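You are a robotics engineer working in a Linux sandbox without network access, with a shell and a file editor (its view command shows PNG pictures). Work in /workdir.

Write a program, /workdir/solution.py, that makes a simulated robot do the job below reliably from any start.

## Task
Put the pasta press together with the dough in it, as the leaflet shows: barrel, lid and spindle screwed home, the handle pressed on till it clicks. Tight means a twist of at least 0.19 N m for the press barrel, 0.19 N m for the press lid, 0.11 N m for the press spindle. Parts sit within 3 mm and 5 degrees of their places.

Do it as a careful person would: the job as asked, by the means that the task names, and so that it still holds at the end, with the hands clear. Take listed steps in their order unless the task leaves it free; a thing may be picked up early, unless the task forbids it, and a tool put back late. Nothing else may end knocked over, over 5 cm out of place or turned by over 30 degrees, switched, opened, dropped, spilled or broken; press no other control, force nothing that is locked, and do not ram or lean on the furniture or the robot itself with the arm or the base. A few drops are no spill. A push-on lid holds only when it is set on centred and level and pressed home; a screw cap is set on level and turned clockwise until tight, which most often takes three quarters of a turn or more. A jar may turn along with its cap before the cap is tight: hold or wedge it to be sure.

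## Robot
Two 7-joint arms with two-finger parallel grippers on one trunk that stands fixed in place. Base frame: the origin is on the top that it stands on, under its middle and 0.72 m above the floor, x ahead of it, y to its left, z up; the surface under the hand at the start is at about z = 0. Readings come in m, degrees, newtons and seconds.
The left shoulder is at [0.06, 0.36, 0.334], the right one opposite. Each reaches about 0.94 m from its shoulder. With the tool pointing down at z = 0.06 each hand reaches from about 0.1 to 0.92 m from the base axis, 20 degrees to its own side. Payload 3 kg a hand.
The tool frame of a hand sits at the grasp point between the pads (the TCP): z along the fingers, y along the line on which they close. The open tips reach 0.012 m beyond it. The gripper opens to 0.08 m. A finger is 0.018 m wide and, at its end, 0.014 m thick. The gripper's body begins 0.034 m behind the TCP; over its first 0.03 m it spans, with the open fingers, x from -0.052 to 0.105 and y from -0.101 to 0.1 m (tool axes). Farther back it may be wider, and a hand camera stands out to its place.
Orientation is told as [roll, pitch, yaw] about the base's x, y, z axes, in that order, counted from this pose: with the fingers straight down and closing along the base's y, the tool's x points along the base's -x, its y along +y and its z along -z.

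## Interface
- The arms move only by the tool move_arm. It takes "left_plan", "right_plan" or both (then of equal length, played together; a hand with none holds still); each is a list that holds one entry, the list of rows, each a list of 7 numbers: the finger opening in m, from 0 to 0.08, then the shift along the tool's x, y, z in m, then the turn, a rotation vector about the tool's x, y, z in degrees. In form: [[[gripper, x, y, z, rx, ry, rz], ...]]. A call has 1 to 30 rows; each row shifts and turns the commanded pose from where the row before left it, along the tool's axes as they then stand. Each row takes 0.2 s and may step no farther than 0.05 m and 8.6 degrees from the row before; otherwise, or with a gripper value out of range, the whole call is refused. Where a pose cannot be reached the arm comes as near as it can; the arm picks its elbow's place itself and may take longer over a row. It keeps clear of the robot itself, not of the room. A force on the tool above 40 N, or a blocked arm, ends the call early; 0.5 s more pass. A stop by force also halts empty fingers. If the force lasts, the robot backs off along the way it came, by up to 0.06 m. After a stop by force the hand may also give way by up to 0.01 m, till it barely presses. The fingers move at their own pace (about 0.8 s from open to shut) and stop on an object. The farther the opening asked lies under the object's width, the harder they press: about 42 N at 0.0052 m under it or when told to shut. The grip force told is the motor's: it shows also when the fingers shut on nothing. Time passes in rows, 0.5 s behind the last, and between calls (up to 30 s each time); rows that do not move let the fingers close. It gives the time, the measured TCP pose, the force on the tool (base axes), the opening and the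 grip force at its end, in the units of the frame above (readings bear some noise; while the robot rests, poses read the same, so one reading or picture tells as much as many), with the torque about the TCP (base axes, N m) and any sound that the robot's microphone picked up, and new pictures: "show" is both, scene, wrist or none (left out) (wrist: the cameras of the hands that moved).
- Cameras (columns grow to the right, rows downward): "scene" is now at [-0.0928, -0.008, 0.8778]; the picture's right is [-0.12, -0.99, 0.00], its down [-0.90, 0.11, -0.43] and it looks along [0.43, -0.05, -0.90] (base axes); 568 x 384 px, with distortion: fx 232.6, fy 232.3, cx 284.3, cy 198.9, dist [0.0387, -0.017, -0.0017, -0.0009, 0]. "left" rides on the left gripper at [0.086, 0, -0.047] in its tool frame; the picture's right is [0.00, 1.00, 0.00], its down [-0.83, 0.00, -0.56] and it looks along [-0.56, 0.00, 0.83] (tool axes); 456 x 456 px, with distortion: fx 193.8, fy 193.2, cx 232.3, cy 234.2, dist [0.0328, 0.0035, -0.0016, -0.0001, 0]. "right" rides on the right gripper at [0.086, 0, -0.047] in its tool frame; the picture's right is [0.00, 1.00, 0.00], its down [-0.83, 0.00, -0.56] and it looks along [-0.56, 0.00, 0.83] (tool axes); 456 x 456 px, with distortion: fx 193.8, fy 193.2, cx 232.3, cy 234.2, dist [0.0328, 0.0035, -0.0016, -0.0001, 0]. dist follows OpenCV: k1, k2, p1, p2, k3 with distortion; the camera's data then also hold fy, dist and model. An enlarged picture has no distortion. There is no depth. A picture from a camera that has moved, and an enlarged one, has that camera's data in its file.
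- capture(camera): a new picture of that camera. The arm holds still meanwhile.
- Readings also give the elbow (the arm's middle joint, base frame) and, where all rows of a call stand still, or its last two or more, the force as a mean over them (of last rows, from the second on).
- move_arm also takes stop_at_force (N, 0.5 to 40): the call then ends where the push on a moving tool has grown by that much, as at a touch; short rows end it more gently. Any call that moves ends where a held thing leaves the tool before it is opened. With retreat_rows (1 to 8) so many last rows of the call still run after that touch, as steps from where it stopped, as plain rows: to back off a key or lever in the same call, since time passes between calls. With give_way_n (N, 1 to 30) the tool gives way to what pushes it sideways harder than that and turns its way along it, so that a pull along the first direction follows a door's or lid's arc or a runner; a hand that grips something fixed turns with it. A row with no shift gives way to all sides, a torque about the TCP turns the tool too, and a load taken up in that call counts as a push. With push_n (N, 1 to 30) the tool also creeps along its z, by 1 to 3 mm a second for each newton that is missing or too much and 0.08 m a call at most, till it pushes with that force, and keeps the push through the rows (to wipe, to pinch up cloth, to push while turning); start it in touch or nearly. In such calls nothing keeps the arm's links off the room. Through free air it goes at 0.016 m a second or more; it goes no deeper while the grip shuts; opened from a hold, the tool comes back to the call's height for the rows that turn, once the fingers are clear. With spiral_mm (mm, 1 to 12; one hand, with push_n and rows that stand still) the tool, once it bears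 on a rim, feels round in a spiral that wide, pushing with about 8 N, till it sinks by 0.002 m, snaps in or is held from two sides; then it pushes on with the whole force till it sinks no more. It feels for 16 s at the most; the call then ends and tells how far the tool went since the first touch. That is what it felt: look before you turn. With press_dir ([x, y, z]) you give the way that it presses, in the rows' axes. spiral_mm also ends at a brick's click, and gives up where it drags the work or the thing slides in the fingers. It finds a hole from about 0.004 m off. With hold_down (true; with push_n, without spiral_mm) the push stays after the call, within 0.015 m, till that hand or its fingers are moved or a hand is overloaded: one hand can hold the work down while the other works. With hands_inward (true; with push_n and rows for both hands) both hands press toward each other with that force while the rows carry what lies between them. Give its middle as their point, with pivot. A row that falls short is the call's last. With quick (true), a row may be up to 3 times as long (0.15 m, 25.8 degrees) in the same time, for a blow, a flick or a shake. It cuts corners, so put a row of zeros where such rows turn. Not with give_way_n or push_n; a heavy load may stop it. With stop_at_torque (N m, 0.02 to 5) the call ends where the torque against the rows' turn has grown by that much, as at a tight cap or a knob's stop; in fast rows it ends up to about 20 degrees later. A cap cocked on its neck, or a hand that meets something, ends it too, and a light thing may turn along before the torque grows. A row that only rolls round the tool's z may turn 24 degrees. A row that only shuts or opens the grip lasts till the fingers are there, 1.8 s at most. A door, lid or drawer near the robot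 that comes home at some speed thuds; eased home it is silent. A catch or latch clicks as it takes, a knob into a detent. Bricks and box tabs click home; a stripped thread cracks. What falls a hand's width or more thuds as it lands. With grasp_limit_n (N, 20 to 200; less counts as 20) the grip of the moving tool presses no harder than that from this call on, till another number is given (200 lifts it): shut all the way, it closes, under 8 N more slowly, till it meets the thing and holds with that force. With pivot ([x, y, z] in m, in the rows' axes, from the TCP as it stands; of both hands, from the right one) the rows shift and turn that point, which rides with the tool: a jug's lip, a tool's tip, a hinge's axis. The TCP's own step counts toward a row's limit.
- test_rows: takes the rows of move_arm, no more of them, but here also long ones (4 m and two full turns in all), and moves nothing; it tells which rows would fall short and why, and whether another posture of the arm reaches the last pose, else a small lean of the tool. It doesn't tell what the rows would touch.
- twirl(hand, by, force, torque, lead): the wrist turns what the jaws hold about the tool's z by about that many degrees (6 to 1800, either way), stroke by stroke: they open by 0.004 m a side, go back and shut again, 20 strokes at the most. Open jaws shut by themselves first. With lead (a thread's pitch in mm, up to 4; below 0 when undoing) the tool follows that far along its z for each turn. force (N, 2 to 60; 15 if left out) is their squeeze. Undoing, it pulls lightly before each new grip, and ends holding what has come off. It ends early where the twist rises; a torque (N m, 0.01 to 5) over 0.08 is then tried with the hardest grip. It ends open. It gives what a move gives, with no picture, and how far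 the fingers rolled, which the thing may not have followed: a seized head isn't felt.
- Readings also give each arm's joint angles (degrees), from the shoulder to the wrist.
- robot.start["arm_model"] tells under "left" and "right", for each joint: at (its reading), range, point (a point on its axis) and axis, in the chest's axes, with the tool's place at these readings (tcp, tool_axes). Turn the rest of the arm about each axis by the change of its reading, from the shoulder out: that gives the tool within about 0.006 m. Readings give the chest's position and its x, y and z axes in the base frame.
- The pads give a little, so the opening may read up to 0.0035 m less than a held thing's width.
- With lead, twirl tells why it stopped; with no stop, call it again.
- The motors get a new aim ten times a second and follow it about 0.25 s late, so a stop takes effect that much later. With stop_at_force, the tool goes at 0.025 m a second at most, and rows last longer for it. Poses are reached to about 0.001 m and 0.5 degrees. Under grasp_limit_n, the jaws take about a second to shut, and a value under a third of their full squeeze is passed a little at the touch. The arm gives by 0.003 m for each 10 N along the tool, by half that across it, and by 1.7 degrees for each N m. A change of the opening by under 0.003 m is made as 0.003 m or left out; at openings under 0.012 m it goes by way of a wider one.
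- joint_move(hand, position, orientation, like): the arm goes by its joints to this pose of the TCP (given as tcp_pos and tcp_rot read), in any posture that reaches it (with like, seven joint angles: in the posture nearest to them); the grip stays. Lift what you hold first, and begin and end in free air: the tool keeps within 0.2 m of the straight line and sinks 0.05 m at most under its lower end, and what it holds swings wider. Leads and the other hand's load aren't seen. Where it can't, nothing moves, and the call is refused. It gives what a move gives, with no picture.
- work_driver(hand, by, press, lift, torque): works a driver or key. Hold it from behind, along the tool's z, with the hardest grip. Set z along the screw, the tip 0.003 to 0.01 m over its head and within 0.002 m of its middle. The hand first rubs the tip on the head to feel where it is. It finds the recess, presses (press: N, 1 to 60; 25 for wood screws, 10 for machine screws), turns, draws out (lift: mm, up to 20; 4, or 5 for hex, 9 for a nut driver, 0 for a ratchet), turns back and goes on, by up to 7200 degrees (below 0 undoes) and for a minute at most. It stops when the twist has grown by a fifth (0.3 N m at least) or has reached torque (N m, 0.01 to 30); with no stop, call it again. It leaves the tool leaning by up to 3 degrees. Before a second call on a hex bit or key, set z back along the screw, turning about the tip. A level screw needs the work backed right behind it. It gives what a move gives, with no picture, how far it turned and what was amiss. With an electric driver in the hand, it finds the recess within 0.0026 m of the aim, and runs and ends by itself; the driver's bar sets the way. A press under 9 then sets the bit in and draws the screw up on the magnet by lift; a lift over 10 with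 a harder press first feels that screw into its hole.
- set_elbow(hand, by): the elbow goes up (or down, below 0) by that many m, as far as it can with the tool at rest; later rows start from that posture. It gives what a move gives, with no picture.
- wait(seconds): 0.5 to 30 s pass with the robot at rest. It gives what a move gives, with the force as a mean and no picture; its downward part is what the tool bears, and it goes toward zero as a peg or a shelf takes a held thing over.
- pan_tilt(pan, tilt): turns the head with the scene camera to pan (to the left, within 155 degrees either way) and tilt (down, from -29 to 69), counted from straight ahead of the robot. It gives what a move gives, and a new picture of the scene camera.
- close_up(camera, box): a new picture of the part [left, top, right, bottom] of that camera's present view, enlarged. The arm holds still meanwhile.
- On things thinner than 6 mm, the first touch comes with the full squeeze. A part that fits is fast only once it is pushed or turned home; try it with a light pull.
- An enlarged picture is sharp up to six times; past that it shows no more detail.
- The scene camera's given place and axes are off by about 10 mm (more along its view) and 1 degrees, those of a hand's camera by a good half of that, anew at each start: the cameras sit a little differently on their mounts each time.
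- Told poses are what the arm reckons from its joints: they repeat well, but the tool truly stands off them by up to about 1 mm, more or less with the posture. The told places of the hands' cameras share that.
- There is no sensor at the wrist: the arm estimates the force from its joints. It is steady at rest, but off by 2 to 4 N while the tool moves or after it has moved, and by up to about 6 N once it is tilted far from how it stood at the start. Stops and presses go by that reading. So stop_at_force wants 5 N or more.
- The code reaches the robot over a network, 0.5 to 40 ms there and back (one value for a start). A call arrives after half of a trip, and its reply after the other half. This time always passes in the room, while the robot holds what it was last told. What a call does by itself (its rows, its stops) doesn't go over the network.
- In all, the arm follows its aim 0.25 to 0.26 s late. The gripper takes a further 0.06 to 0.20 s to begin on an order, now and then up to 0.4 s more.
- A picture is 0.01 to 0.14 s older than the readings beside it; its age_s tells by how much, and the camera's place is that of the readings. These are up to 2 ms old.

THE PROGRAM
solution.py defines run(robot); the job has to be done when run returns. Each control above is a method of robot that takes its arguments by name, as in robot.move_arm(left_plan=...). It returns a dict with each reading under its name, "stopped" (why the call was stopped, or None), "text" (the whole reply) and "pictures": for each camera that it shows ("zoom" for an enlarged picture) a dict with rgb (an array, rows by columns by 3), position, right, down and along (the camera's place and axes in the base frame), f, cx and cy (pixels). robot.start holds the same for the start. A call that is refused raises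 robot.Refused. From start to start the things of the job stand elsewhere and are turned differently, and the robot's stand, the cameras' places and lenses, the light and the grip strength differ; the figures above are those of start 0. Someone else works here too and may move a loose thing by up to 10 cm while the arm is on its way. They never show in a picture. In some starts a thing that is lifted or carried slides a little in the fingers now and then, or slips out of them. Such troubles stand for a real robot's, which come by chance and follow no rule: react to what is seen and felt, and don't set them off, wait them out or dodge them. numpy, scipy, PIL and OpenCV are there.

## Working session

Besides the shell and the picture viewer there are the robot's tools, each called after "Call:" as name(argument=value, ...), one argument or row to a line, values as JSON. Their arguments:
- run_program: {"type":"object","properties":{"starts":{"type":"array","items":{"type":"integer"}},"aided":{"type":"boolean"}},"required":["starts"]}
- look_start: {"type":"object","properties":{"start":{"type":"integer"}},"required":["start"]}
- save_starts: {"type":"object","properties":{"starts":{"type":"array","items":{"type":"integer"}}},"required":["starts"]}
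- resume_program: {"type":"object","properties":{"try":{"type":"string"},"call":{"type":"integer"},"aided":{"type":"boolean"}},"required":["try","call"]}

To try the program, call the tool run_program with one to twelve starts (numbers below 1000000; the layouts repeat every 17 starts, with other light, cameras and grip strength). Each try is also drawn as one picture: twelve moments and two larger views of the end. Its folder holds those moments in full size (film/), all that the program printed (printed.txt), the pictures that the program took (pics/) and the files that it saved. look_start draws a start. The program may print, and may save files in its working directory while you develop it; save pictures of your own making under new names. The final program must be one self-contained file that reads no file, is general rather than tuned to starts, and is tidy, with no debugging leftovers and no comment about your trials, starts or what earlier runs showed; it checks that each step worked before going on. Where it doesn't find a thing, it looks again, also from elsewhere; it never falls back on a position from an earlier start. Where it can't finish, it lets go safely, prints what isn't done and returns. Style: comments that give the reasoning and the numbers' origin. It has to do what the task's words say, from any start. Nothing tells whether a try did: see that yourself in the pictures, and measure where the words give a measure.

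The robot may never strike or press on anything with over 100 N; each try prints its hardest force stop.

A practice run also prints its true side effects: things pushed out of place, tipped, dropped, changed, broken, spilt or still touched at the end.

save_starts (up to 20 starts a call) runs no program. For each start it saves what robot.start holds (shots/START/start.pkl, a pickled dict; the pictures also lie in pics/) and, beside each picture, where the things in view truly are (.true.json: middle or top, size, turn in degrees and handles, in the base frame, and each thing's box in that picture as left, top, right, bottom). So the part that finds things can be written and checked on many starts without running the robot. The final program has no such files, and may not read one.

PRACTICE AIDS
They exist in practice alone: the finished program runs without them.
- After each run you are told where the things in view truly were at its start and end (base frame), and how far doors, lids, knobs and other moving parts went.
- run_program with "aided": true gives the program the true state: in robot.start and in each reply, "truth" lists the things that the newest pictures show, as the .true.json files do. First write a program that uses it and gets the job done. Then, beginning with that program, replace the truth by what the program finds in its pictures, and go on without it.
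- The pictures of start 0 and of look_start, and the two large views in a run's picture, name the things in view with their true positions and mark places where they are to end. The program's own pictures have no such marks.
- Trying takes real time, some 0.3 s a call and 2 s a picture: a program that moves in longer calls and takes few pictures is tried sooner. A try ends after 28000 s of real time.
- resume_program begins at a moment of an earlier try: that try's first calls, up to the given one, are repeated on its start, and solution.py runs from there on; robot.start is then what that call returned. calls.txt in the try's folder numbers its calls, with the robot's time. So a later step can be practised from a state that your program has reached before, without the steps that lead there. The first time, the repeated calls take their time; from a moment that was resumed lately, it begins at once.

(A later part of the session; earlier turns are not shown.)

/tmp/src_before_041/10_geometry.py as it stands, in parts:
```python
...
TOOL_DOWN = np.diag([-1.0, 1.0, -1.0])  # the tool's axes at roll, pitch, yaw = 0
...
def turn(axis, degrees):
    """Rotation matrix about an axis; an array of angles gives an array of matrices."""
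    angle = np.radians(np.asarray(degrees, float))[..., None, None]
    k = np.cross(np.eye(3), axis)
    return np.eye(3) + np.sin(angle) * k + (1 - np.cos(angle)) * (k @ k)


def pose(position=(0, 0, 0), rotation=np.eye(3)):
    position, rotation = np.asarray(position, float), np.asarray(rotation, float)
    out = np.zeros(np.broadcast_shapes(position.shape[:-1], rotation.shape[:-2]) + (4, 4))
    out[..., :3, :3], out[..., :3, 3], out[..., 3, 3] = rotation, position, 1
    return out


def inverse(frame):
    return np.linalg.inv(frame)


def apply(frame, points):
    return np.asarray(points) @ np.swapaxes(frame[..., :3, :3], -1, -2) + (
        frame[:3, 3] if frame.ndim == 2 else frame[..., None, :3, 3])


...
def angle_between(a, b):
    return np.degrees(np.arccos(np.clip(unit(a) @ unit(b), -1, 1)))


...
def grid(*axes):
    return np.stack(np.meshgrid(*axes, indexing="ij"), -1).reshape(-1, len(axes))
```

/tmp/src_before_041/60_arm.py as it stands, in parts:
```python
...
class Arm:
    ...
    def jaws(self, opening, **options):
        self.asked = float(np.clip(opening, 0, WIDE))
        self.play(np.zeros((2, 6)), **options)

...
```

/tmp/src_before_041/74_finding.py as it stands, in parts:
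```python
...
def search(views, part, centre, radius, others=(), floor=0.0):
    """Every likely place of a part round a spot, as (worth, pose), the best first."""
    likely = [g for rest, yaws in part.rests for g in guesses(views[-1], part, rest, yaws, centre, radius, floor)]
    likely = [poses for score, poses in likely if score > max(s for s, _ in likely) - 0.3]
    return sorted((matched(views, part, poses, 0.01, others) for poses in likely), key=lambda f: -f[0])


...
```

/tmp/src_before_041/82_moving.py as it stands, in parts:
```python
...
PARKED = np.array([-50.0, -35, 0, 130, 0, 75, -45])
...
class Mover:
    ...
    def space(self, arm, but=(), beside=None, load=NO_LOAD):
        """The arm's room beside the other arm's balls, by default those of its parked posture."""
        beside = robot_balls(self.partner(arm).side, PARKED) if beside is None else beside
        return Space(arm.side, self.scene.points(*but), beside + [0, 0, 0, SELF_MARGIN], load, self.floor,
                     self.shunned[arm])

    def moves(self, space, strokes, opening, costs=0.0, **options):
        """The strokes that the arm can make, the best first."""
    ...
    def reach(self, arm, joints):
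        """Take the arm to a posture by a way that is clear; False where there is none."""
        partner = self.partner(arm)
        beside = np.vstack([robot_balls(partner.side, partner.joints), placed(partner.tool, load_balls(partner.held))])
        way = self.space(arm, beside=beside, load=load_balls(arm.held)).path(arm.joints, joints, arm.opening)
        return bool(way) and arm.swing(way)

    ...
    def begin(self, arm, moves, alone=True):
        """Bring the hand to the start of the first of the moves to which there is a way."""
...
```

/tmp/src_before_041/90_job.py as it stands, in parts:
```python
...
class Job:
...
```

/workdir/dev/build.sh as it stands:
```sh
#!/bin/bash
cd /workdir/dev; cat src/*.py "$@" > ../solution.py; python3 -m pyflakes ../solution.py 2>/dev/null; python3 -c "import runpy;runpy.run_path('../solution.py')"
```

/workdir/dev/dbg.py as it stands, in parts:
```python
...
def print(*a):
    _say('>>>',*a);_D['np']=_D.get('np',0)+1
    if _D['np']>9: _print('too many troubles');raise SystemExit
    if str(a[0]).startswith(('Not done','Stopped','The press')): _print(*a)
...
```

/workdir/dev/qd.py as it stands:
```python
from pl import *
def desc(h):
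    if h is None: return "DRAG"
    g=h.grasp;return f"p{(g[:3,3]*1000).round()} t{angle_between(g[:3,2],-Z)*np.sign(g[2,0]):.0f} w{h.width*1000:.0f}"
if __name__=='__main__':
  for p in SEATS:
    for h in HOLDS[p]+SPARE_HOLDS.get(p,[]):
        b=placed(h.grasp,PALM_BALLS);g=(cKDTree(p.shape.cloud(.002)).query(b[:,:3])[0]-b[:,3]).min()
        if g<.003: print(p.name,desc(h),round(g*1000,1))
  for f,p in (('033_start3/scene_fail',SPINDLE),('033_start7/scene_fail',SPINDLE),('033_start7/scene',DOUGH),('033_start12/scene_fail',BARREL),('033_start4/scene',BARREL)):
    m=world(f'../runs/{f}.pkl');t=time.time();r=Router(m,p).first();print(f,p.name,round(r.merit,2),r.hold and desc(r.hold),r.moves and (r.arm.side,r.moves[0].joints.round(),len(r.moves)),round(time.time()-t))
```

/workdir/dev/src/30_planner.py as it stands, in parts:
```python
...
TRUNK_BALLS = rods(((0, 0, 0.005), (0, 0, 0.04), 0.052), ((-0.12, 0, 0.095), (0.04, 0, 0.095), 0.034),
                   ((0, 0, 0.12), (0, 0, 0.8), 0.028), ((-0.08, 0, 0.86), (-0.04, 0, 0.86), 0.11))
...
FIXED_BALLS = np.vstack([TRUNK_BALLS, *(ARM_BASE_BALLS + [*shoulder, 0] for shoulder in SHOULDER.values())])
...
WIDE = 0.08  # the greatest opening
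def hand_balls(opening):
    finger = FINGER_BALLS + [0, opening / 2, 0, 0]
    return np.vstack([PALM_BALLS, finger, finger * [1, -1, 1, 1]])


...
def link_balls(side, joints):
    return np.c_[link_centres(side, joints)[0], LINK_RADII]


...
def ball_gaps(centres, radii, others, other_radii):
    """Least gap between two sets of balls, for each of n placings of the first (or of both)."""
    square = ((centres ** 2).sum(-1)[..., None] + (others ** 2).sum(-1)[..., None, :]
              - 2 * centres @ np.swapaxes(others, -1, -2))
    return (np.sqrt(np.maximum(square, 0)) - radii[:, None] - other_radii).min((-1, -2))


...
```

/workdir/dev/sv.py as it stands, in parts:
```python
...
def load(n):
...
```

```bash
cd /workdir/dev; cat > q.py <<'E'
from qd import *
out,q,ql=pickle.load(open('../runs/043_start12/tests.pkl','rb'));print(q,ql);print(out[0][3][:600])
import re
LB=link_balls('left',ql);base=FIXED_BALLS[len(TRUNK_BALLS):];hb=hand_balls(.0628)
for g,t,P,text in out:
    C=apply(P,hb[:,:3]);gb=ball_gaps(C,hb[:,3],base[:,:3],base[:,3]);gl=ball_gaps(C,hb[:,3],LB[:,:3],LB[:,3]);gp=ball_gaps(C,hb[:,3],TRUNK_BALLS[:,:3],TRUNK_BALLS[:,3])
    m=re.search(r'row (\d+): ([^;]*); short by ([\d.]+) m and ([\d.]+)',text)
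    k=int(m.group(1)) if m else -1
    print(f"h{g[2,3]*1000:.0f} t{angle_between(g[:3,2],-Z):.0f} roll {np.degrees(np.arcsin(t[2,1])):.0f} n{len(P)-1} min base/link/post {gb.min()*1000:.0f} {gl.min()*1000:.0f} {gp.min()*1000:.0f}",'|',m and (m.groups(),(np.array([gb[k-1:k+1],gl[k-1:k+1],gp[k-1:k+1]])*1000).round().astype(int).tolist()),'no clear' in text)
E
timeout 100 ./py q.py | sed "s/the arm would meet the robot's body/BODY/"
```

```text
[ 47.8  22.4  27.5 130.3 -85.9   8.2 -31. ] [-50.7 -34.8   0.4 129.9   0.5  75.2 -45.6]
right hand would fall short: row 5, 9, 10 (row 5: BODY; short by 0.018 m and 5.0 degrees; no clear posture reaches the last pose from here; it does with the tool turned by [5.0, 9.0, 11.0] degrees about the base axes)
h47 t60 roll -36 n10 min base/link/post 25 28 -11 | (('5', "BODY", '0.018', '5.0'), [[80, 86], [75, 91], [7, -11]]) True
h47 t60 roll -30 n10 min base/link/post 23 28 1 | (('5', "BODY", '0.018', '4.0'), [[75, 80], [66, 81], [17, 1]]) True
h47 t60 roll -24 n10 min base/link/post 14 28 14 | (('5', "BODY", '0.016', '4.0'), [[67, 74], [57, 71], [28, 16]]) True
h47 t60 roll -18 n10 min base/link/post 5 28 25 | (('5', "BODY", '0.003', '1.0'), [[58, 67], [49, 63], [37, 25]]) True
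h47 t60 roll -12 n10 min base/link/post -4 28 32 | (('8', "BODY", '0.016', '0.0'), [[35, 22], [46, 45], [40, 40]]) True
h46 t80 roll -36 n9 min base/link/post 25 28 42 | (('9', "BODY", '0.017', '0.0'), [[33, 25], [46, 44], [55, 64]]) True
h46 t80 roll -30 n9 min base/link/post 19 28 48 | (('8', "BODY", '0.018', '0.0'), [[35, 26], [41, 39], [51, 56]]) True
h46 t80 roll -24 n9 min base/link/post 13 28 56 | (('7', "BODY", '0.018', '0.0'), [[35, 25], [35, 33], [56, 56]]) True
h46 t80 roll -18 n9 min base/link/post 3 27 63 | (('6', "BODY", '0.011', '0.0'), [[35, 25], [30, 27], [69, 65]]) True
h46 t80 roll -12 n9 min base/link/post -7 20 71 | (('6', "BODY", '0.018', '0.0'), [[24, 15], [21, 20], [79, 76]]) True
h44 t100 roll -36 n10 min base/link/post 17 28 89 | (('8', "BODY", '0.012', '0.0'), [[43, 33], [41, 37], [93, 93]]) True
h44 t100 roll -30 n10 min base/link/post 9 27 89 | (('7', "BODY", '0.004', '0.0'), [[43, 31], [34, 29], [100, 97]]) True
h44 t100 roll -24 n10 min base/link/post 2 18 89 | (('7', "BODY", '0.013', '0.0'), [[29, 18], [21, 18], [102, 102]]) True
h44 t100 roll -18 n10 min base/link/post -7 7 89 | (('6', "BODY", '0.003', '0.0'), [[28, 16], [13, 9], [109, 106]]) True
h44 t100 roll -12 n10 min base/link/post -17 -4 89 | (('5', 'the arm would meet the other arm', '0.009', '7.0'), [[23, 14], [5, -1], [109, 115]]) True
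h65 t60 roll -36 n11 min base/link/post 35 28 -23 | (('5', "BODY", '0.016', '3.0'), [[80, 88], [73, 87], [11, -7]]) True
h65 t60 roll -30 n11 min base/link/post 31 28 -9 | (('5', "BODY", '0.016', '3.0'), [[76, 84], [65, 79], [20, 5]]) True
h65 t60 roll -24 n11 min base/link/post 22 28 4 | (('5', "BODY", '0.011', '2.0'), [[69, 78], [57, 70], [30, 18]]) True
h65 t60 roll -18 n11 min base/link/post 13 28 10 | (('5', "BODY", '0.003', '1.0'), [[61, 70], [50, 62], [35, 22]]) True
h65 t60 roll -12 n11 min base/link/post 4 28 18 | (('6', "BODY", '0.01', '3.0'), [[61, 67], [55, 71], [27, 18]]) True
h64 t80 roll -36 n10 min base/link/post 34 28 25 | None False
h64 t80 roll -30 n10 min base/link/post 28 28 32 | (('10', "BODY", '0.007', '0.0'), [[38, 28], [50, 50], [40, 48]]) True
h64 t80 roll -24 n10 min base/link/post 18 28 40 | (('9', "BODY", '0.01', '0.0'), [[37, 30], [45, 45], [40, 43]]) True
h64 t80 roll -18 n10 min base/link/post 8 28 49 | (('8', "BODY", '0.014', '0.0'), [[37, 29], [40, 40], [51, 49]]) True
h64 t80 roll -12 n10 min base/link/post -2 27 58 | (('7', "BODY", '0.014', '0.0'), [[37, 28], [35, 34], [65, 64]]) True
h62 t100 roll -36 n10 min base/link/post 26 28 75 | (('9', "BODY", '0.012', '0.0'), [[40, 32], [44, 43], [75, 77]]) True
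h62 t100 roll -30 n10 min base/link/post 19 28 77 | (('8', "BODY", '0.017', '0.0'), [[38, 29], [37, 35], [79, 77]]) True
h62 t100 roll -24 n10 min base/link/post 11 27 80 | (('7', "BODY", '0.01', '0.0'), [[36, 26], [29, 27], [86, 85]]) True
h62 t100 roll -18 n10 min base/link/post 1 16 83 | (('7', "BODY", '0.018', '0.0'), [[23, 15], [18, 18], [89, 88]]) True
h62 t100 roll -12 n10 min base/link/post -9 5 88 | (('6', "BODY", '0.009', '0.0'), [[21, 11], [8, 8], [100, 95]]) True
h87 t60 roll -36 n12 min base/link/post 44 28 -30 | (('5', "BODY", '0.014', '2.0'), [[81, 91], [73, 87], [13, -4]]) True
h87 t60 roll -30 n12 min base/link/post 40 28 -18 | (('5', "BODY", '0.014', '2.0'), [[78, 86], [66, 79], [22, 7]]) True
h87 t60 roll -24 n12 min base/link/post 31 28 -14 | (('5', "BODY", '0.01', '2.0'), [[72, 81], [59, 72], [29, 14]]) False
h87 t60 roll -18 n12 min base/link/post 22 28 -7 | (('6', "BODY", '0.018', '4.0'), [[74, 80], [65, 80], [17, 4]]) True
h87 t60 roll -12 n12 min base/link/post 13 28 4 | (('6', "BODY", '0.005', '1.0'), [[66, 74], [58, 74], [21, 11]]) True
h86 t80 roll -36 n11 min base/link/post 44 28 4 | None False
h86 t80 roll -30 n11 min base/link/post 36 28 13 | None False
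h86 t80 roll -24 n11 min base/link/post 27 28 23 | (('11', "BODY", '0.007', '0.0'), [[40, 27], [61, 63], [26, 32]]) True
h86 t80 roll -18 n11 min base/link/post 17 28 33 | (('10', "BODY", '0.007', '0.0'), [[43, 30], [57, 58], [33, 33]]) True
h86 t80 roll -12 n11 min base/link/post 8 28 42 | (('10', "BODY", '0.018', '0.0'), [[33, 20], [54, 53], [45, 42]]) True
h84 t100 roll -36 n10 min base/link/post 37 28 54 | None False
h84 t100 roll -30 n10 min base/link/post 27 28 57 | (('10', "BODY", '0.005', '0.0'), [[36, 27], [50, 50], [57, 60]]) True
h84 t100 roll -24 n10 min base/link/post 17 28 60 | (('8', "BODY", '0.013', '0.0'), [[39, 33], [40, 41], [65, 62]]) True
h84 t100 roll -18 n10 min base/link/post 7 28 64 | (('7', "BODY", '0.013', '0.0'), [[36, 29], [32, 32], [70, 70]]) True
h84 t100 roll -12 n10 min base/link/post -2 19 70 | (('6', "BODY", '0.006', '0.0'), [[33, 25], [23, 23], [82, 77]]) True
```

```bash
cd /workdir/dev; cat > x6.py <<'E'

def run(robot):
    job=Job(robot);mv=job.mover;mv.floor=0.14;left,right=mv.arms;rng=np.random.default_rng(1);out=[];sc=job.scene
    sc.rough=grid(np.arange(.55,.9,.01),np.arange(-.8,.8,.01),np.arange(.06,.27,.02))
    for arm,other in ((right,left),(left,right)):
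        mv.reach(other,PARKED);s=-1 if arm is right else 1
        for name,c,home,angles,n in (('other',(.06,-s*.36),(.25,-s*.15,.25),(20,110),110),('post',(0,0),(.3,s*.05,.25),(-30,100),110),('own',(.06,s*.36),(.3,s*.2,.25),(-20,100),60)):
            t=pose(home,TOOL_DOWN);m=mv.moves(mv.space(arm),[[t]],WIDE);mv.begin(arm,m);arm.jaws(.06)
            for i in range(n):
                a=rng.uniform(*angles);d=turn(Z,a*(s if name!='own' else -s))@X
                R=turn(turn(Z,rng.uniform(0,360))@X,rng.uniform(0,35))@turn(Z,rng.uniform(-100,100))@TOOL_DOWN
                z=rng.choice([.02,.02,.05,.1]);P=np.array([arm.tool]+[pose(np.r_[c,z]+d*r,R) for r in np.arange(.28,.03,-.01)])
                steps=inverse(P[:-1])@P[1:]
                rows=[[.06,*map(float,r)] for r in np.c_[steps[:,:3,3],Rotation.from_matrix(steps[:,:3,:3]).as_rotvec(degrees=True)]]
                out.append((arm.side,name,P,robot.test_rows(**{arm.side+'_plan':[rows]})['text'],other.joints))
    pickle.dump(out,open('tests.pkl','wb'));print(len(out))
import pickle
E
./build.sh x6.py
```

```text
(no output)
```

Call:
run_program(
  starts=[12],
  aided=true,
)

```text
start 12: the program crashed; ended at 13 s after 228 calls; force stops 0; side effects: none; picture: runs/044_start12/film.png
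truly, at the start (base frame, m): pasta press stand middle [0.417, 0.072, 0.055], turned -99.0 degrees; bronze pasta die middle [0.25, 0.272, 0.008], turned -176.0 degrees; pasta dough middle [0.314, 0.234, 0.025], turned 91.0 degrees; press piston middle [0.244, -0.106, 0.013], turned -110.0 degrees; press barrel middle [0.07, 0.219, 0.026], turned -153.0 degrees; press lid middle [0.272, 0.133, 0.017], turned 119.0 degrees; press spindle middle [0.272, -0.006, 0.011], turned -28.0 degrees; press handle middle [0.126, -0.022, 0.01], turned -43.0 degrees; skewer rack leaflet middle [0.649, -0.58, 0.118], turned -90.0 degrees; drip pan middle [0.428, -0.29, 0.013], turned -90.0 degrees; drying rod middle [0.355, 0.489, 0.017], turned -90.0 degrees; drying rod middle [0.348, 0.449, 0.017], turned -90.0 degrees; drying rod middle [0.351, 0.529, 0.017], turned -90.0 degrees; drying rod middle [0.35, 0.409, 0.017], turned -90.0 degrees; rod rest middle [0.35, 0.488, 0.01], turned -90.0 degrees; drying rod middle [0.346, 0.569, 0.017], turned -90.0 degrees
truly, at the end (base frame, m): pasta press stand middle [0.417, 0.072, 0.055], turned -99.0 degrees; bronze pasta die middle [0.25, 0.272, 0.008], turned -176.0 degrees; pasta dough middle [0.314, 0.234, 0.025], turned 91.0 degrees; press piston middle [0.244, -0.106, 0.013], turned -110.0 degrees; press barrel middle [0.07, 0.219, 0.026], turned -153.0 degrees; press lid middle [0.272, 0.133, 0.017], turned 119.0 degrees; press spindle middle [0.272, -0.006, 0.011], turned -28.0 degrees; press handle middle [0.126, -0.022, 0.01], turned -43.0 degrees; spindle holder middle [0.36, -0.08, 0.018], turned -90.0 degrees; rack handle middle [0.209, -0.23, 0.045], turned 0.0 degrees; notched rail middle [0.322, -0.29, 0.036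], turned -90.0 degrees; notched rail middle [0.267, -0.29, 0.036], turned -90.0 degrees; rail holder middle [0.265, -0.29, 0.01], turned -90.0 degrees; rack handle middle [0.209, -0.35, 0.045], turned 0.0 degrees; drip pan middle [0.428, -0.29, 0.013], turned -90.0 degrees; dough board middle [0.42, 0.26, 0.005], turned -86.0 degrees
truly, parts that move: window sash turns from 0 (shut) to 80 (open) degrees: 0 at the start, 0 to 0 on the way, 0 at the end
Traceback (most recent call last):
  File "solution.py", line 2419, in run
    t=pose(home,TOOL_DOWN);m=mv.moves(mv.space(arm),[[t]],WIDE);mv.begin(arm,m);arm.jaws(.06)
                                                                ~~~~~~~~^^^^^^^
  File "solution.py", line 1569, in begin
    raise Trouble(f"the {arm.side} arm finds no way")
<run_path>.Trouble: the right arm finds no way
```

```bash
cd /workdir/dev; ls; wc -l src/*.py; cat build.sh; cat ed.py
```

```text
allplan.py
ba.py
bench.py
build.sh
c1.py
c2.py
c3.py
c4.py
cal0.pkl
cl.py
close0.pkl
collect1.py
collect2.py
d1.py
d2.py
d3.py
dbg.py
e.py
e1.py
e2.py
e3.py
e4.py
ed.py
f1.py
f2.py
f3.py
f4.py
fingers0.pkl
lg
lib.py
m.py
mont.py
mounts0.pkl
mounts0f.pkl
off.py
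phys.py
pl.py
py
q.py
qd.py
r1.py
rid.py
seg
shapes0.py
sm
src
sv.py
t1.py
t2.py
t3.py
t4.py
t5.py
t6.py
t7.py
truth0.py
tune.py
x1.py
x2.py
x3.py
x4.py
x5.py
x6.py
xp.py
z1.py
zt.py
    87 src/10_geometry.py
    72 src/20_kinematics.py
   207 src/30_planner.py
   125 src/40_camera.py
   138 src/50_shapes.py
   113 src/55_fitting.py
   129 src/60_arm.py
    78 src/65_eye.py
    52 src/70_relief.py
    67 src/72_parts.py
   162 src/74_finding.py
   174 src/76_holds.py
    79 src/80_scene.py
    91 src/82_moving.py
   218 src/84_looking.py
   241 src/86_routes.py
   233 src/88_handling.py
   145 src/90_job.py
  2411 total
#!/bin/bash
cd /workdir/dev; cat src/*.py "$@" > ../solution.py; python3 -m pyflakes ../solution.py 2>/dev/null; python3 -c "import runpy;runpy.run_path('../solution.py')"
def sub(f,a,b,n=1):
    p=f if '/' in f or f=='dbg.py' else 'src/'+f
    s=open(p).read();assert a in s,(f,a);open(p,'w').write(s.replace(a,b,n))
def cut(f,a,b,new):
    p=f if '/' in f or f=='dbg.py' else 'src/'+f
    s=open(p).read();i=s.index(a);j=s.index(b,i) if b else len(s);open(p,'w').write(s[:i]+new+s[j:])
```

```bash
cd /workdir/dev; cat src/10_geometry.py src/20_kinematics.py src/30_planner.py
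```

```text
import contextlib
import functools
import itertools
import re
from typing import NamedTuple, Optional

import cv2
import numpy as np
from scipy import ndimage
from scipy.spatial import cKDTree
from scipy.spatial.transform import Rotation

# ---------------------------------------------------------------- geometry
# Lengths are in m, angles in degrees; a pose is a 4 x 4 matrix.

MM = 0.001
X, Y, Z = np.eye(3)
TOOL_DOWN = np.diag([-1.0, 1.0, -1.0])  # the tool's axes at roll, pitch, yaw = 0


def unit(v):
    return v / np.maximum(np.linalg.norm(v, axis=-1, keepdims=True), 1e-12)


def turn(axis, degrees):
    """Rotation matrix about an axis; an array of angles gives an array of matrices."""
    angle = np.radians(np.asarray(degrees, float))[..., None, None]
    k = np.cross(np.eye(3), axis)
    return np.eye(3) + np.sin(angle) * k + (1 - np.cos(angle)) * (k @ k)


def pose(position=(0, 0, 0), rotation=np.eye(3)):
    position, rotation = np.asarray(position, float), np.asarray(rotation, float)
    out = np.zeros(np.broadcast_shapes(position.shape[:-1], rotation.shape[:-2]) + (4, 4))
    out[..., :3, :3], out[..., :3, 3], out[..., 3, 3] = rotation, position, 1
    return out


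def inverse(frame):
    return np.linalg.inv(frame)


def apply(frame, points):
    return np.asarray(points) @ np.swapaxes(frame[..., :3, :3], -1, -2) + (
        frame[:3, 3] if frame.ndim == 2 else frame[..., None, :3, 3])


def shifted(frame, by):
    """The pose moved by a vector in base axes."""
    return pose(by) @ frame


def nudge(six):
    """Small motion from a shift (m) and a rotation vector (radians)."""
    return pose(six[:3], Rotation.from_rotvec(six[3:6]).as_matrix())


def angle_between(a, b):
    return np.degrees(np.arccos(np.clip(unit(a) @ unit(b), -1, 1)))


def gap(a, b):
    """Distance and angle between two poses."""
    spin = Rotation.from_matrix(a[:3, :3].T @ b[:3, :3]).magnitude()
    return np.linalg.norm(a[:3, 3] - b[:3, 3]), np.degrees(spin)


def aligning(a, b):
    """The smallest rotation that takes direction a to direction b."""
    axis = np.cross(a, b)
    if np.linalg.norm(axis) < 1e-9:
        axis = np.cross(a, X if abs(a[0]) < 0.9 else Y)
    return turn(unit(axis), angle_between(a, b))


def between(a, b, count):
    """Poses along the straight way from a to b, both included."""
    share = np.linspace(0, 1, count)[:, None]
    spin = Rotation.from_matrix(a[:3, :3].T @ b[:3, :3]).as_rotvec()
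    return pose(a[:3, 3] + share * (b[:3, 3] - a[:3, 3]),
                a[:3, :3] @ Rotation.from_rotvec(share * spin).as_matrix())


def grid(*axes):
    return np.stack(np.meshgrid(*axes, indexing="ij"), -1).reshape(-1, len(axes))


# -------------------------------------------------------------- kinematics
# The chain is robot.start["arm_model"] wound back to a straight, upright arm
# (joint 6 reads 180 there), in m from the shoulder. The left arm's roll joints
# count the other way round.

SHOULDER = {"left": np.array([0.06, 0.36, 0.334]), "right": np.array([0.06, -0.36, 0.334])}
SENSE = {"left": np.array([-1, 1, -1, 1, -1, 1, -1]), "right": np.ones(7)}
STRAIGHT = np.array([0, 0, 0, 0, 0, 180, 0])
JOINT_LOW = np.array([-164, -99, -164, 6, -164, -33, -209])
JOINT_HIGH = np.array([164, 99, 164, 169, 164, 179, 119])  # the elbow's range ends early, where the forearm nears the upper arm
ELBOW, WRIST, TCP = np.array([[0.0825, 0, 0.316], [0, 0, 0.7], [0.088, 0, 0.493]])
JOINT_AXES = (Z, Y, Z, Y, Z, Y, -Z)
JOINT_POINTS = (np.zeros(3),) * 3 + (ELBOW, WRIST, WRIST, TCP)


def link_frames(side, joints):
    """Frames of the base and the seven links for rows of joint readings: (8, n, 4, 4)."""
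    angles = (np.atleast_2d(joints) - STRAIGHT) * SENSE[side]
    frames = [pose(np.tile(SHOULDER[side], (len(angles), 1)))]
    for axis, point, angle in zip(JOINT_AXES, JOINT_POINTS, angles.T):
        rotation = turn(axis, angle)
        frames.append(frames[-1] @ pose(point - rotation @ point, rotation))
    return np.array(frames)


def tool_poses(side, joints):
    return link_frames(side, joints)[7] @ pose(TCP, TOOL_DOWN)


def postures(side, tools, roll):
    """Inverse kinematics in closed form. The seventh joint's reading (roll, one for each
    tool pose) settles the arm's spare freedom; two wrist and two shoulder branches remain.
    Gives (n, 4, 7) readings, NaN where a branch does not exist or passes a joint's range."""
    def times(matrices, vectors):
        return np.einsum("...ij,...j->...i", matrices, vectors)

    def bearing(v):
        return np.degrees(np.arctan2(v[..., 0], v[..., 2]))

    def arccos(c):
        return np.degrees(np.arccos(np.where(np.abs(c) <= 1, c, np.nan)))

    def heading(v):
        return np.degrees(np.arctan2(v[..., 1], v[..., 0]))

    q7 = roll * SENSE[side][6]
    link6 = tools[:, :3, :3] @ TOOL_DOWN @ turn(Z, q7)
    wrist = tools[:, :3, 3] - SHOULDER[side] + link6 @ (WRIST - TCP)
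    forearm = WRIST - ELBOW
    a, b = np.linalg.norm(ELBOW), np.linalg.norm(forearm)
    q4 = bearing(ELBOW) - bearing(forearm) + arccos(((wrist ** 2).sum(1) - a * a - b * b) / (2 * a * b))
    in_link4 = turn(Y, -q4) @ ELBOW + forearm
    in_link6 = times(np.swapaxes(link6, 1, 2), wrist)
    spread = arccos(in_link4[:, 2] / np.hypot(in_link6[:, 0], in_link6[:, 2]))
    branches = []
    for q6 in (spread - bearing(in_link6), -spread - bearing(in_link6)):
        q5 = heading(in_link4) - heading(times(turn(Y, q6), in_link6))
        link3 = link6 @ turn(Y, -q6) @ turn(Z, -q5) @ turn(Y, -q4)
        q1, q2 = heading(link3[:, :, 2]), arccos(link3[:, 2, 2] * (1 - 1e-12))
        q3 = 180 - heading(link3[:, 2, :])
        branches += [[q1, q2, q3, q4, q5, q6, q7], [q1 + 180, -q2, q3 + 180, q4, q5, q6, q7]]
    joints = np.transpose(branches, (2, 0, 1)) * SENSE[side] + STRAIGHT
    joints = (joints - JOINT_LOW) % 360 + JOINT_LOW
    joints[~(joints <= JOINT_HIGH).all(-1)] = np.nan
    return joints


def joint_room(joints):
    """Degrees left to the nearest end of a joint's range."""
    return np.minimum(joints - JOINT_LOW, JOINT_HIGH - joints).min(-1)


# ----------------------------------------------------- the robot's own shape
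# Rows of balls (x, y, z, radius). The robot keeps its links off itself but not off
# the room, so every move is first checked against this model.

def rod(start, end, radius):
    count = int(np.linalg.norm(np.subtract(end, start)) / (0.8 * radius)) + 2
    return np.c_[np.linspace(start, end, count), np.full(count, radius)]


def rods(*each):
    return np.vstack([rod(*r) for r in each])


# Links 1 to 7, on the straight arm, from the shoulder.
LINK_BALLS = (
    rods(((0, 0, -0.16), (0, -0.07, -0.01), 0.062)),
    rods(((0, 0, 0), (0, 0.07, 0), 0.06), ((0, 0.05, 0.05), (0, 0, 0.16), 0.062)),
    rods(((0, 0, 0.2), (0.0825, 0.055, 0.316), 0.06)),
    rods(((0.0825, -0.055, 0.316), (0, 0, 0.42), 0.06)),
    rods(((0, 0, 0.45), (0, 0.01, 0.49), 0.06), ((0, 0.06, 0.55), (0, 0.09, 0.66), 0.038),
         ((0, 0.08, 0.7), (0, 0.04, 0.7), 0.054)),
    rods(((0, 0, 0.7), (0.088, 0, 0.7), 0.052), ((0.088, 0, 0.74), (0.088, 0, 0.67), 0.048)),
    rods(((0.088, 0, 0.64), (0.088, 0, 0.625), 0.046)),
)
LINK_OF_BALL = np.concatenate([[i] * len(b) for i, b in enumerate(LINK_BALLS, 1)])
LINK_RADII = np.vstack(LINK_BALLS)[:, 3]
# The head's post with its foot and bracket, in the base frame.
TRUNK_BALLS = rods(((0, 0, 0.005), (0, 0, 0.04), 0.052), ((-0.12, 0, 0.095), (0.04, 0, 0.095), 0.034),
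                   ((0, 0, 0.12), (0, 0, 0.8), 0.028), ((-0.08, 0, 0.86), (-0.04, 0, 0.86), 0.11))
ARM_BASE_BALLS = rods(((-0.09, 0, -0.28), (0, 0, -0.28), 0.08), ((0, 0, -0.25), (0, 0, -0.21), 0.066))
FIXED_BALLS = np.vstack([TRUNK_BALLS, *(ARM_BASE_BALLS + [*shoulder, 0] for shoulder in SHOULDER.values())])
# The hand in tool axes: the bar of its body, the box on its back, the camera on its stalk.
PALM_BALLS = rods(((0.008, -0.09, -0.046), (0.008, 0.09, -0.046), 0.0125),
                  ((-0.008, -0.09, -0.046), (-0.008, 0.09, -0.046), 0.0125),
                  ((0, -0.083, -0.066), (0, 0.083, -0.066), 0.023),
                  ((0, -0.08, -0.102), (0, 0.08, -0.102), 0.029),
                  ((-0.035, -0.006, -0.055), (-0.035, 0.006, -0.065), 0.022),
                  ((0.04, 0, -0.085), (0.07, 0, -0.07), 0.014), ((0.084, 0, -0.064), (0.088, 0, -0.068), 0.024))
# One finger, y counted from its pad: 18 mm wide, 14 mm thick at the tip, bent outward behind it.
FINGER_BALLS = np.array([[x, 0.007, z, 0.007] for x in (-0.003, 0.003) for z in (0.005, -0.004)]
                        + [[0, 0.015, -0.016, 0.01], [0, 0.018, -0.028, 0.011]])
TIP = 0.012  # the fingers reach this far beyond the TCP
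WIDE = 0.08  # the greatest opening


def hand_balls(opening):
    finger = FINGER_BALLS + [0, opening / 2, 0, 0]
    return np.vstack([PALM_BALLS, finger, finger * [1, -1, 1, 1]])


def link_centres(side, joints):
    frames = link_frames(side, joints)[1:]
    mirror = [1, SENSE[side][0], 1]  # the left arm is the right one's mirror image
    return np.concatenate([apply(f, b[:, :3] * mirror) for f, b in zip(frames, LINK_BALLS)], 1)


def placed(frame, balls):
    return np.c_[apply(frame, balls[:, :3]), balls[:, 3]]


def link_balls(side, joints):
    return np.c_[link_centres(side, joints)[0], LINK_RADII]


def robot_balls(side, joints):
    """One whole arm with its open hand, in the base frame."""
    return np.vstack([link_balls(side, joints), placed(tool_poses(side, joints)[0], hand_balls(WIDE))])


def ball_gaps(centres, radii, others, other_radii):
    """Least gap between two sets of balls, for each of n placings of the first (or of both)."""
    square = ((centres ** 2).sum(-1)[..., None] + (others ** 2).sum(-1)[..., None, :]
              - 2 * centres @ np.swapaxes(others, -1, -2))
    return (np.sqrt(np.maximum(square, 0)) - radii[:, None] - other_radii).min((-1, -2))


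# ------------------------------------------------------------------ planning

AMPLE = 0.04  # more room than this counts no more
ARM_MARGIN = 0.012  # the links' balls are rough, and the arm picks its own elbow in a straight move
SELF_MARGIN = 0.008
JOINT_MARGIN = 8  # degrees; nearer to the end of a joint's range, the robot refuses moves or falls short


class Space:
    """The room that one arm has, among clouds of obstacle points and beside the other arm."""

    def __init__(self, side, points, neighbour, load, floor, shunned):
        self.side, self.floor = side, floor
        self.shunned = np.reshape(shunned, (-1, 7))  # postures that have led to trouble
        self.tree = cKDTree(np.vstack([points, [[0, 0, -1]]]))
        self.load = load  # balls in tool axes
        self.robot = np.vstack([FIXED_BALLS, neighbour])

    def among_things(self, centres, radii):
        found = self.tree.query(centres, distance_upper_bound=radii.max() + AMPLE)[0]
        return np.minimum(found - radii, AMPLE).min(-1)

    def hand_room(self, tools, opening, table=True):
        """Room round the hand and its load. With table False, the fingers and the load may
        come down to the table top."""
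        balls = np.vstack([hand_balls(opening), self.load])
        centres, radii = apply(tools, balls[:, :3]), balls[:, 3]
        above = (centres[..., 2] - radii)[:, :None if table else len(PALM_BALLS)].min(-1) - self.floor
        return np.min([self.among_things(centres, radii), above,
                       ball_gaps(centres, radii, self.robot[:, :3], self.robot[:, 3]) - SELF_MARGIN / 2], 0)

    def arm_room(self, joints):
        """Room round the links, and between the arm's outer and inner parts."""
        centres = link_centres(self.side, joints)
        moving, inner, outer = LINK_OF_BALL >= 3, np.isin(LINK_OF_BALL, (1, 2)), LINK_OF_BALL >= 5
        hand = np.vstack([hand_balls(WIDE)[::2], self.load[::3]])
        ends = np.concatenate([centres[:, outer], apply(tool_poses(self.side, joints), hand[:, :3])], 1)
        links, radii = centres[:, moving], LINK_RADII[moving]
        forearm = np.flatnonzero(LINK_OF_BALL == 5)[:-3]
        return np.min([
            self.among_things(links, radii) - ARM_MARGIN,
            (links[..., 2] - radii).min(-1) - self.floor - ARM_MARGIN,
            (np.hypot(np.maximum(links[..., 0] + 0.05, 0), links[..., 1]) - radii).min(-1),  # not behind the post
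            # The robot refuses to come near itself, so this gap counts half.
            (ball_gaps(links, radii, self.robot[:, :3], self.robot[:, 3]) - SELF_MARGIN) / 2,
            ball_gaps(ends, np.r_[LINK_RADII[outer], hand[:, 3]], centres[:, inner], LINK_RADII[inner]) - SELF_MARGIN,
            ball_gaps(ends[:, outer.sum():], hand[:, 3], centres[:, forearm], LINK_RADII[forearm])], 0)

    def room(self, joints, opening):
        return np.minimum(self.hand_room(tool_poses(self.side, joints), opening), self.arm_room(joints))

    def rate(self, strokes, opening, near, spin=(0, 0), least=2 * MM):
        """For each stroke (n, m, 4, 4: tool poses passed in one straight move) the best posture
        at its first pose, and a merit of up to 0, or -inf where there is none. The last joint
        has to be free to turn the tool by spin (degrees back and forth) besides."""
        count, length = strokes.shape[:2]
        merit, best = np.full(count, -np.inf), np.zeros((count, 7))
        hand = self.hand_room(strokes.reshape(-1, 4, 4), opening, False).reshape(count, length).min(1)
        rolls = np.arange(JOINT_LOW[6] + JOINT_MARGIN + 1, JOINT_HIGH[6] - JOINT_MARGIN, 3.0)
        ends = rolls[:, None] + SENSE[self.side][6] * np.array(spin)
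        rolls = rolls[((ends > JOINT_LOW[6]) & (ends < JOINT_HIGH[6])).all(1)]
        for i in np.flatnonzero(hand > least):
            joints = postures(self.side, np.tile(strokes[i], (len(rolls), 1, 1)), np.repeat(rolls, length))
            joints = joints.reshape(len(rolls), length, 4, 7).swapaxes(1, 2).reshape(-1, length, 7)
            slack = joint_room(joints).min(1)
            swing = np.ptp(joints, axis=1).max(1)
            good = (slack > JOINT_MARGIN) & (swing < 50)
            joints, slack, swing = joints[good], slack[good], swing[good]
            if not len(joints):
                continue
            # Away from the joints' ends, with a bent elbow and an untwisted arm, near the given posture.
            first = joints[:, 0]
            cost = (shortfall(slack, 20) + 3 * shortfall(slack - JOINT_MARGIN, 6) + shortfall(joints[..., 3].min(1) - 27, 35)
                    + swing / 200
                    + (np.abs(first[:, 2]) + np.abs(first[:, 4])) / 600 + np.abs(first - near).sum(1) / 2000
                    + 2 * (np.abs(first[:, None] - self.shunned).max(-1) < 25).sum(1))
            order, total = np.argsort(cost), np.full(len(cost), np.inf)
            for few in (np.r_[order[:4], order[4:34:3]], order[34::4]):  # the odd ones only where the plain ones are cramped
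                if len(few) and total.min() > cost[few[0]] + 0.3:
                    arm = self.arm_room(joints[few].reshape(-1, 7)).reshape(-1, length).min(1)
                    total[few] = np.where(arm > 0, cost[few] + shortfall(arm, 0.025), np.inf)
            merit[i], best[i] = -total.min() - 2 * shortfall(hand[i], 0.025), first[np.argmin(total)]
        return merit, best

    def passable(self, a, b, opening, need):
        """Is the straight way in joint angles clear? Near an end that has less room than is
        needed, that end's room has to do."""
        span = np.abs(b - a).max()
        share = np.linspace(0, 1, int(span / 2) + 3)
        room = self.room(a + share[:, None] * (b - a), opening)
        allowed = np.minimum(room[0] + share * span * MM / 2, room[-1] + (1 - share) * span * MM / 2)
        return bool((room >= np.minimum(need, allowed - 2 * MM)).all())

    def path(self, start, goal, opening):
        """Postures that lead from start to goal, or None. Two trees grow toward each other
        through random postures, then the corners are cut."""
        rng = np.random.default_rng(0)
        for need, tries in ((0.02, 150), (0.008, 500)):
            if self.passable(start, goal, opening, need):
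                return [goal]
            trees = [[[start]], [[goal]]]
            for n in range(tries):
                grow, meet = trees[n % 2], trees[1 - n % 2]
                # Most ways round lie a little above the straight one; a few need a wide detour.
                toward = start + rng.random() * (goal - start) + rng.normal(0, 10 + n / 4, 7)
                toward[1] -= 15 * rng.random()
                toward = np.clip(toward, JOINT_LOW + JOINT_MARGIN, JOINT_HIGH - JOINT_MARGIN)
                stem = min(grow, key=lambda way: np.abs(way[-1] - toward).sum())
                node = stem[-1] + (toward - stem[-1]) * min(1, 50 / np.abs(toward - stem[-1]).max())
                if self.room(node, opening)[0] < need or not self.passable(stem[-1], node, opening, need):
                    continue
                grow.append(stem + [node])
                rest = min(meet, key=lambda way: np.abs(way[-1] - node).sum())
                if self.passable(node, rest[-1], opening, need):
                    way = grow[-1] + rest[::-1]
                    return self.shortened(way[::-1] if n % 2 else way, opening, need)
        return None

    def shortened(self, way, opening, need):
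        out, i = [], 0
        while i < len(way) - 1:
            i = next((j for j in range(len(way) - 1, i + 1, -1) if self.passable(way[i], way[j], opening, need)), i + 1)
            out.append(way[i])
        return out


def shortfall(value, enough):
    """0 where there is enough, rising to 1 where there is none."""
    return np.clip(1 - value / enough, 0, 2) ** 2
```

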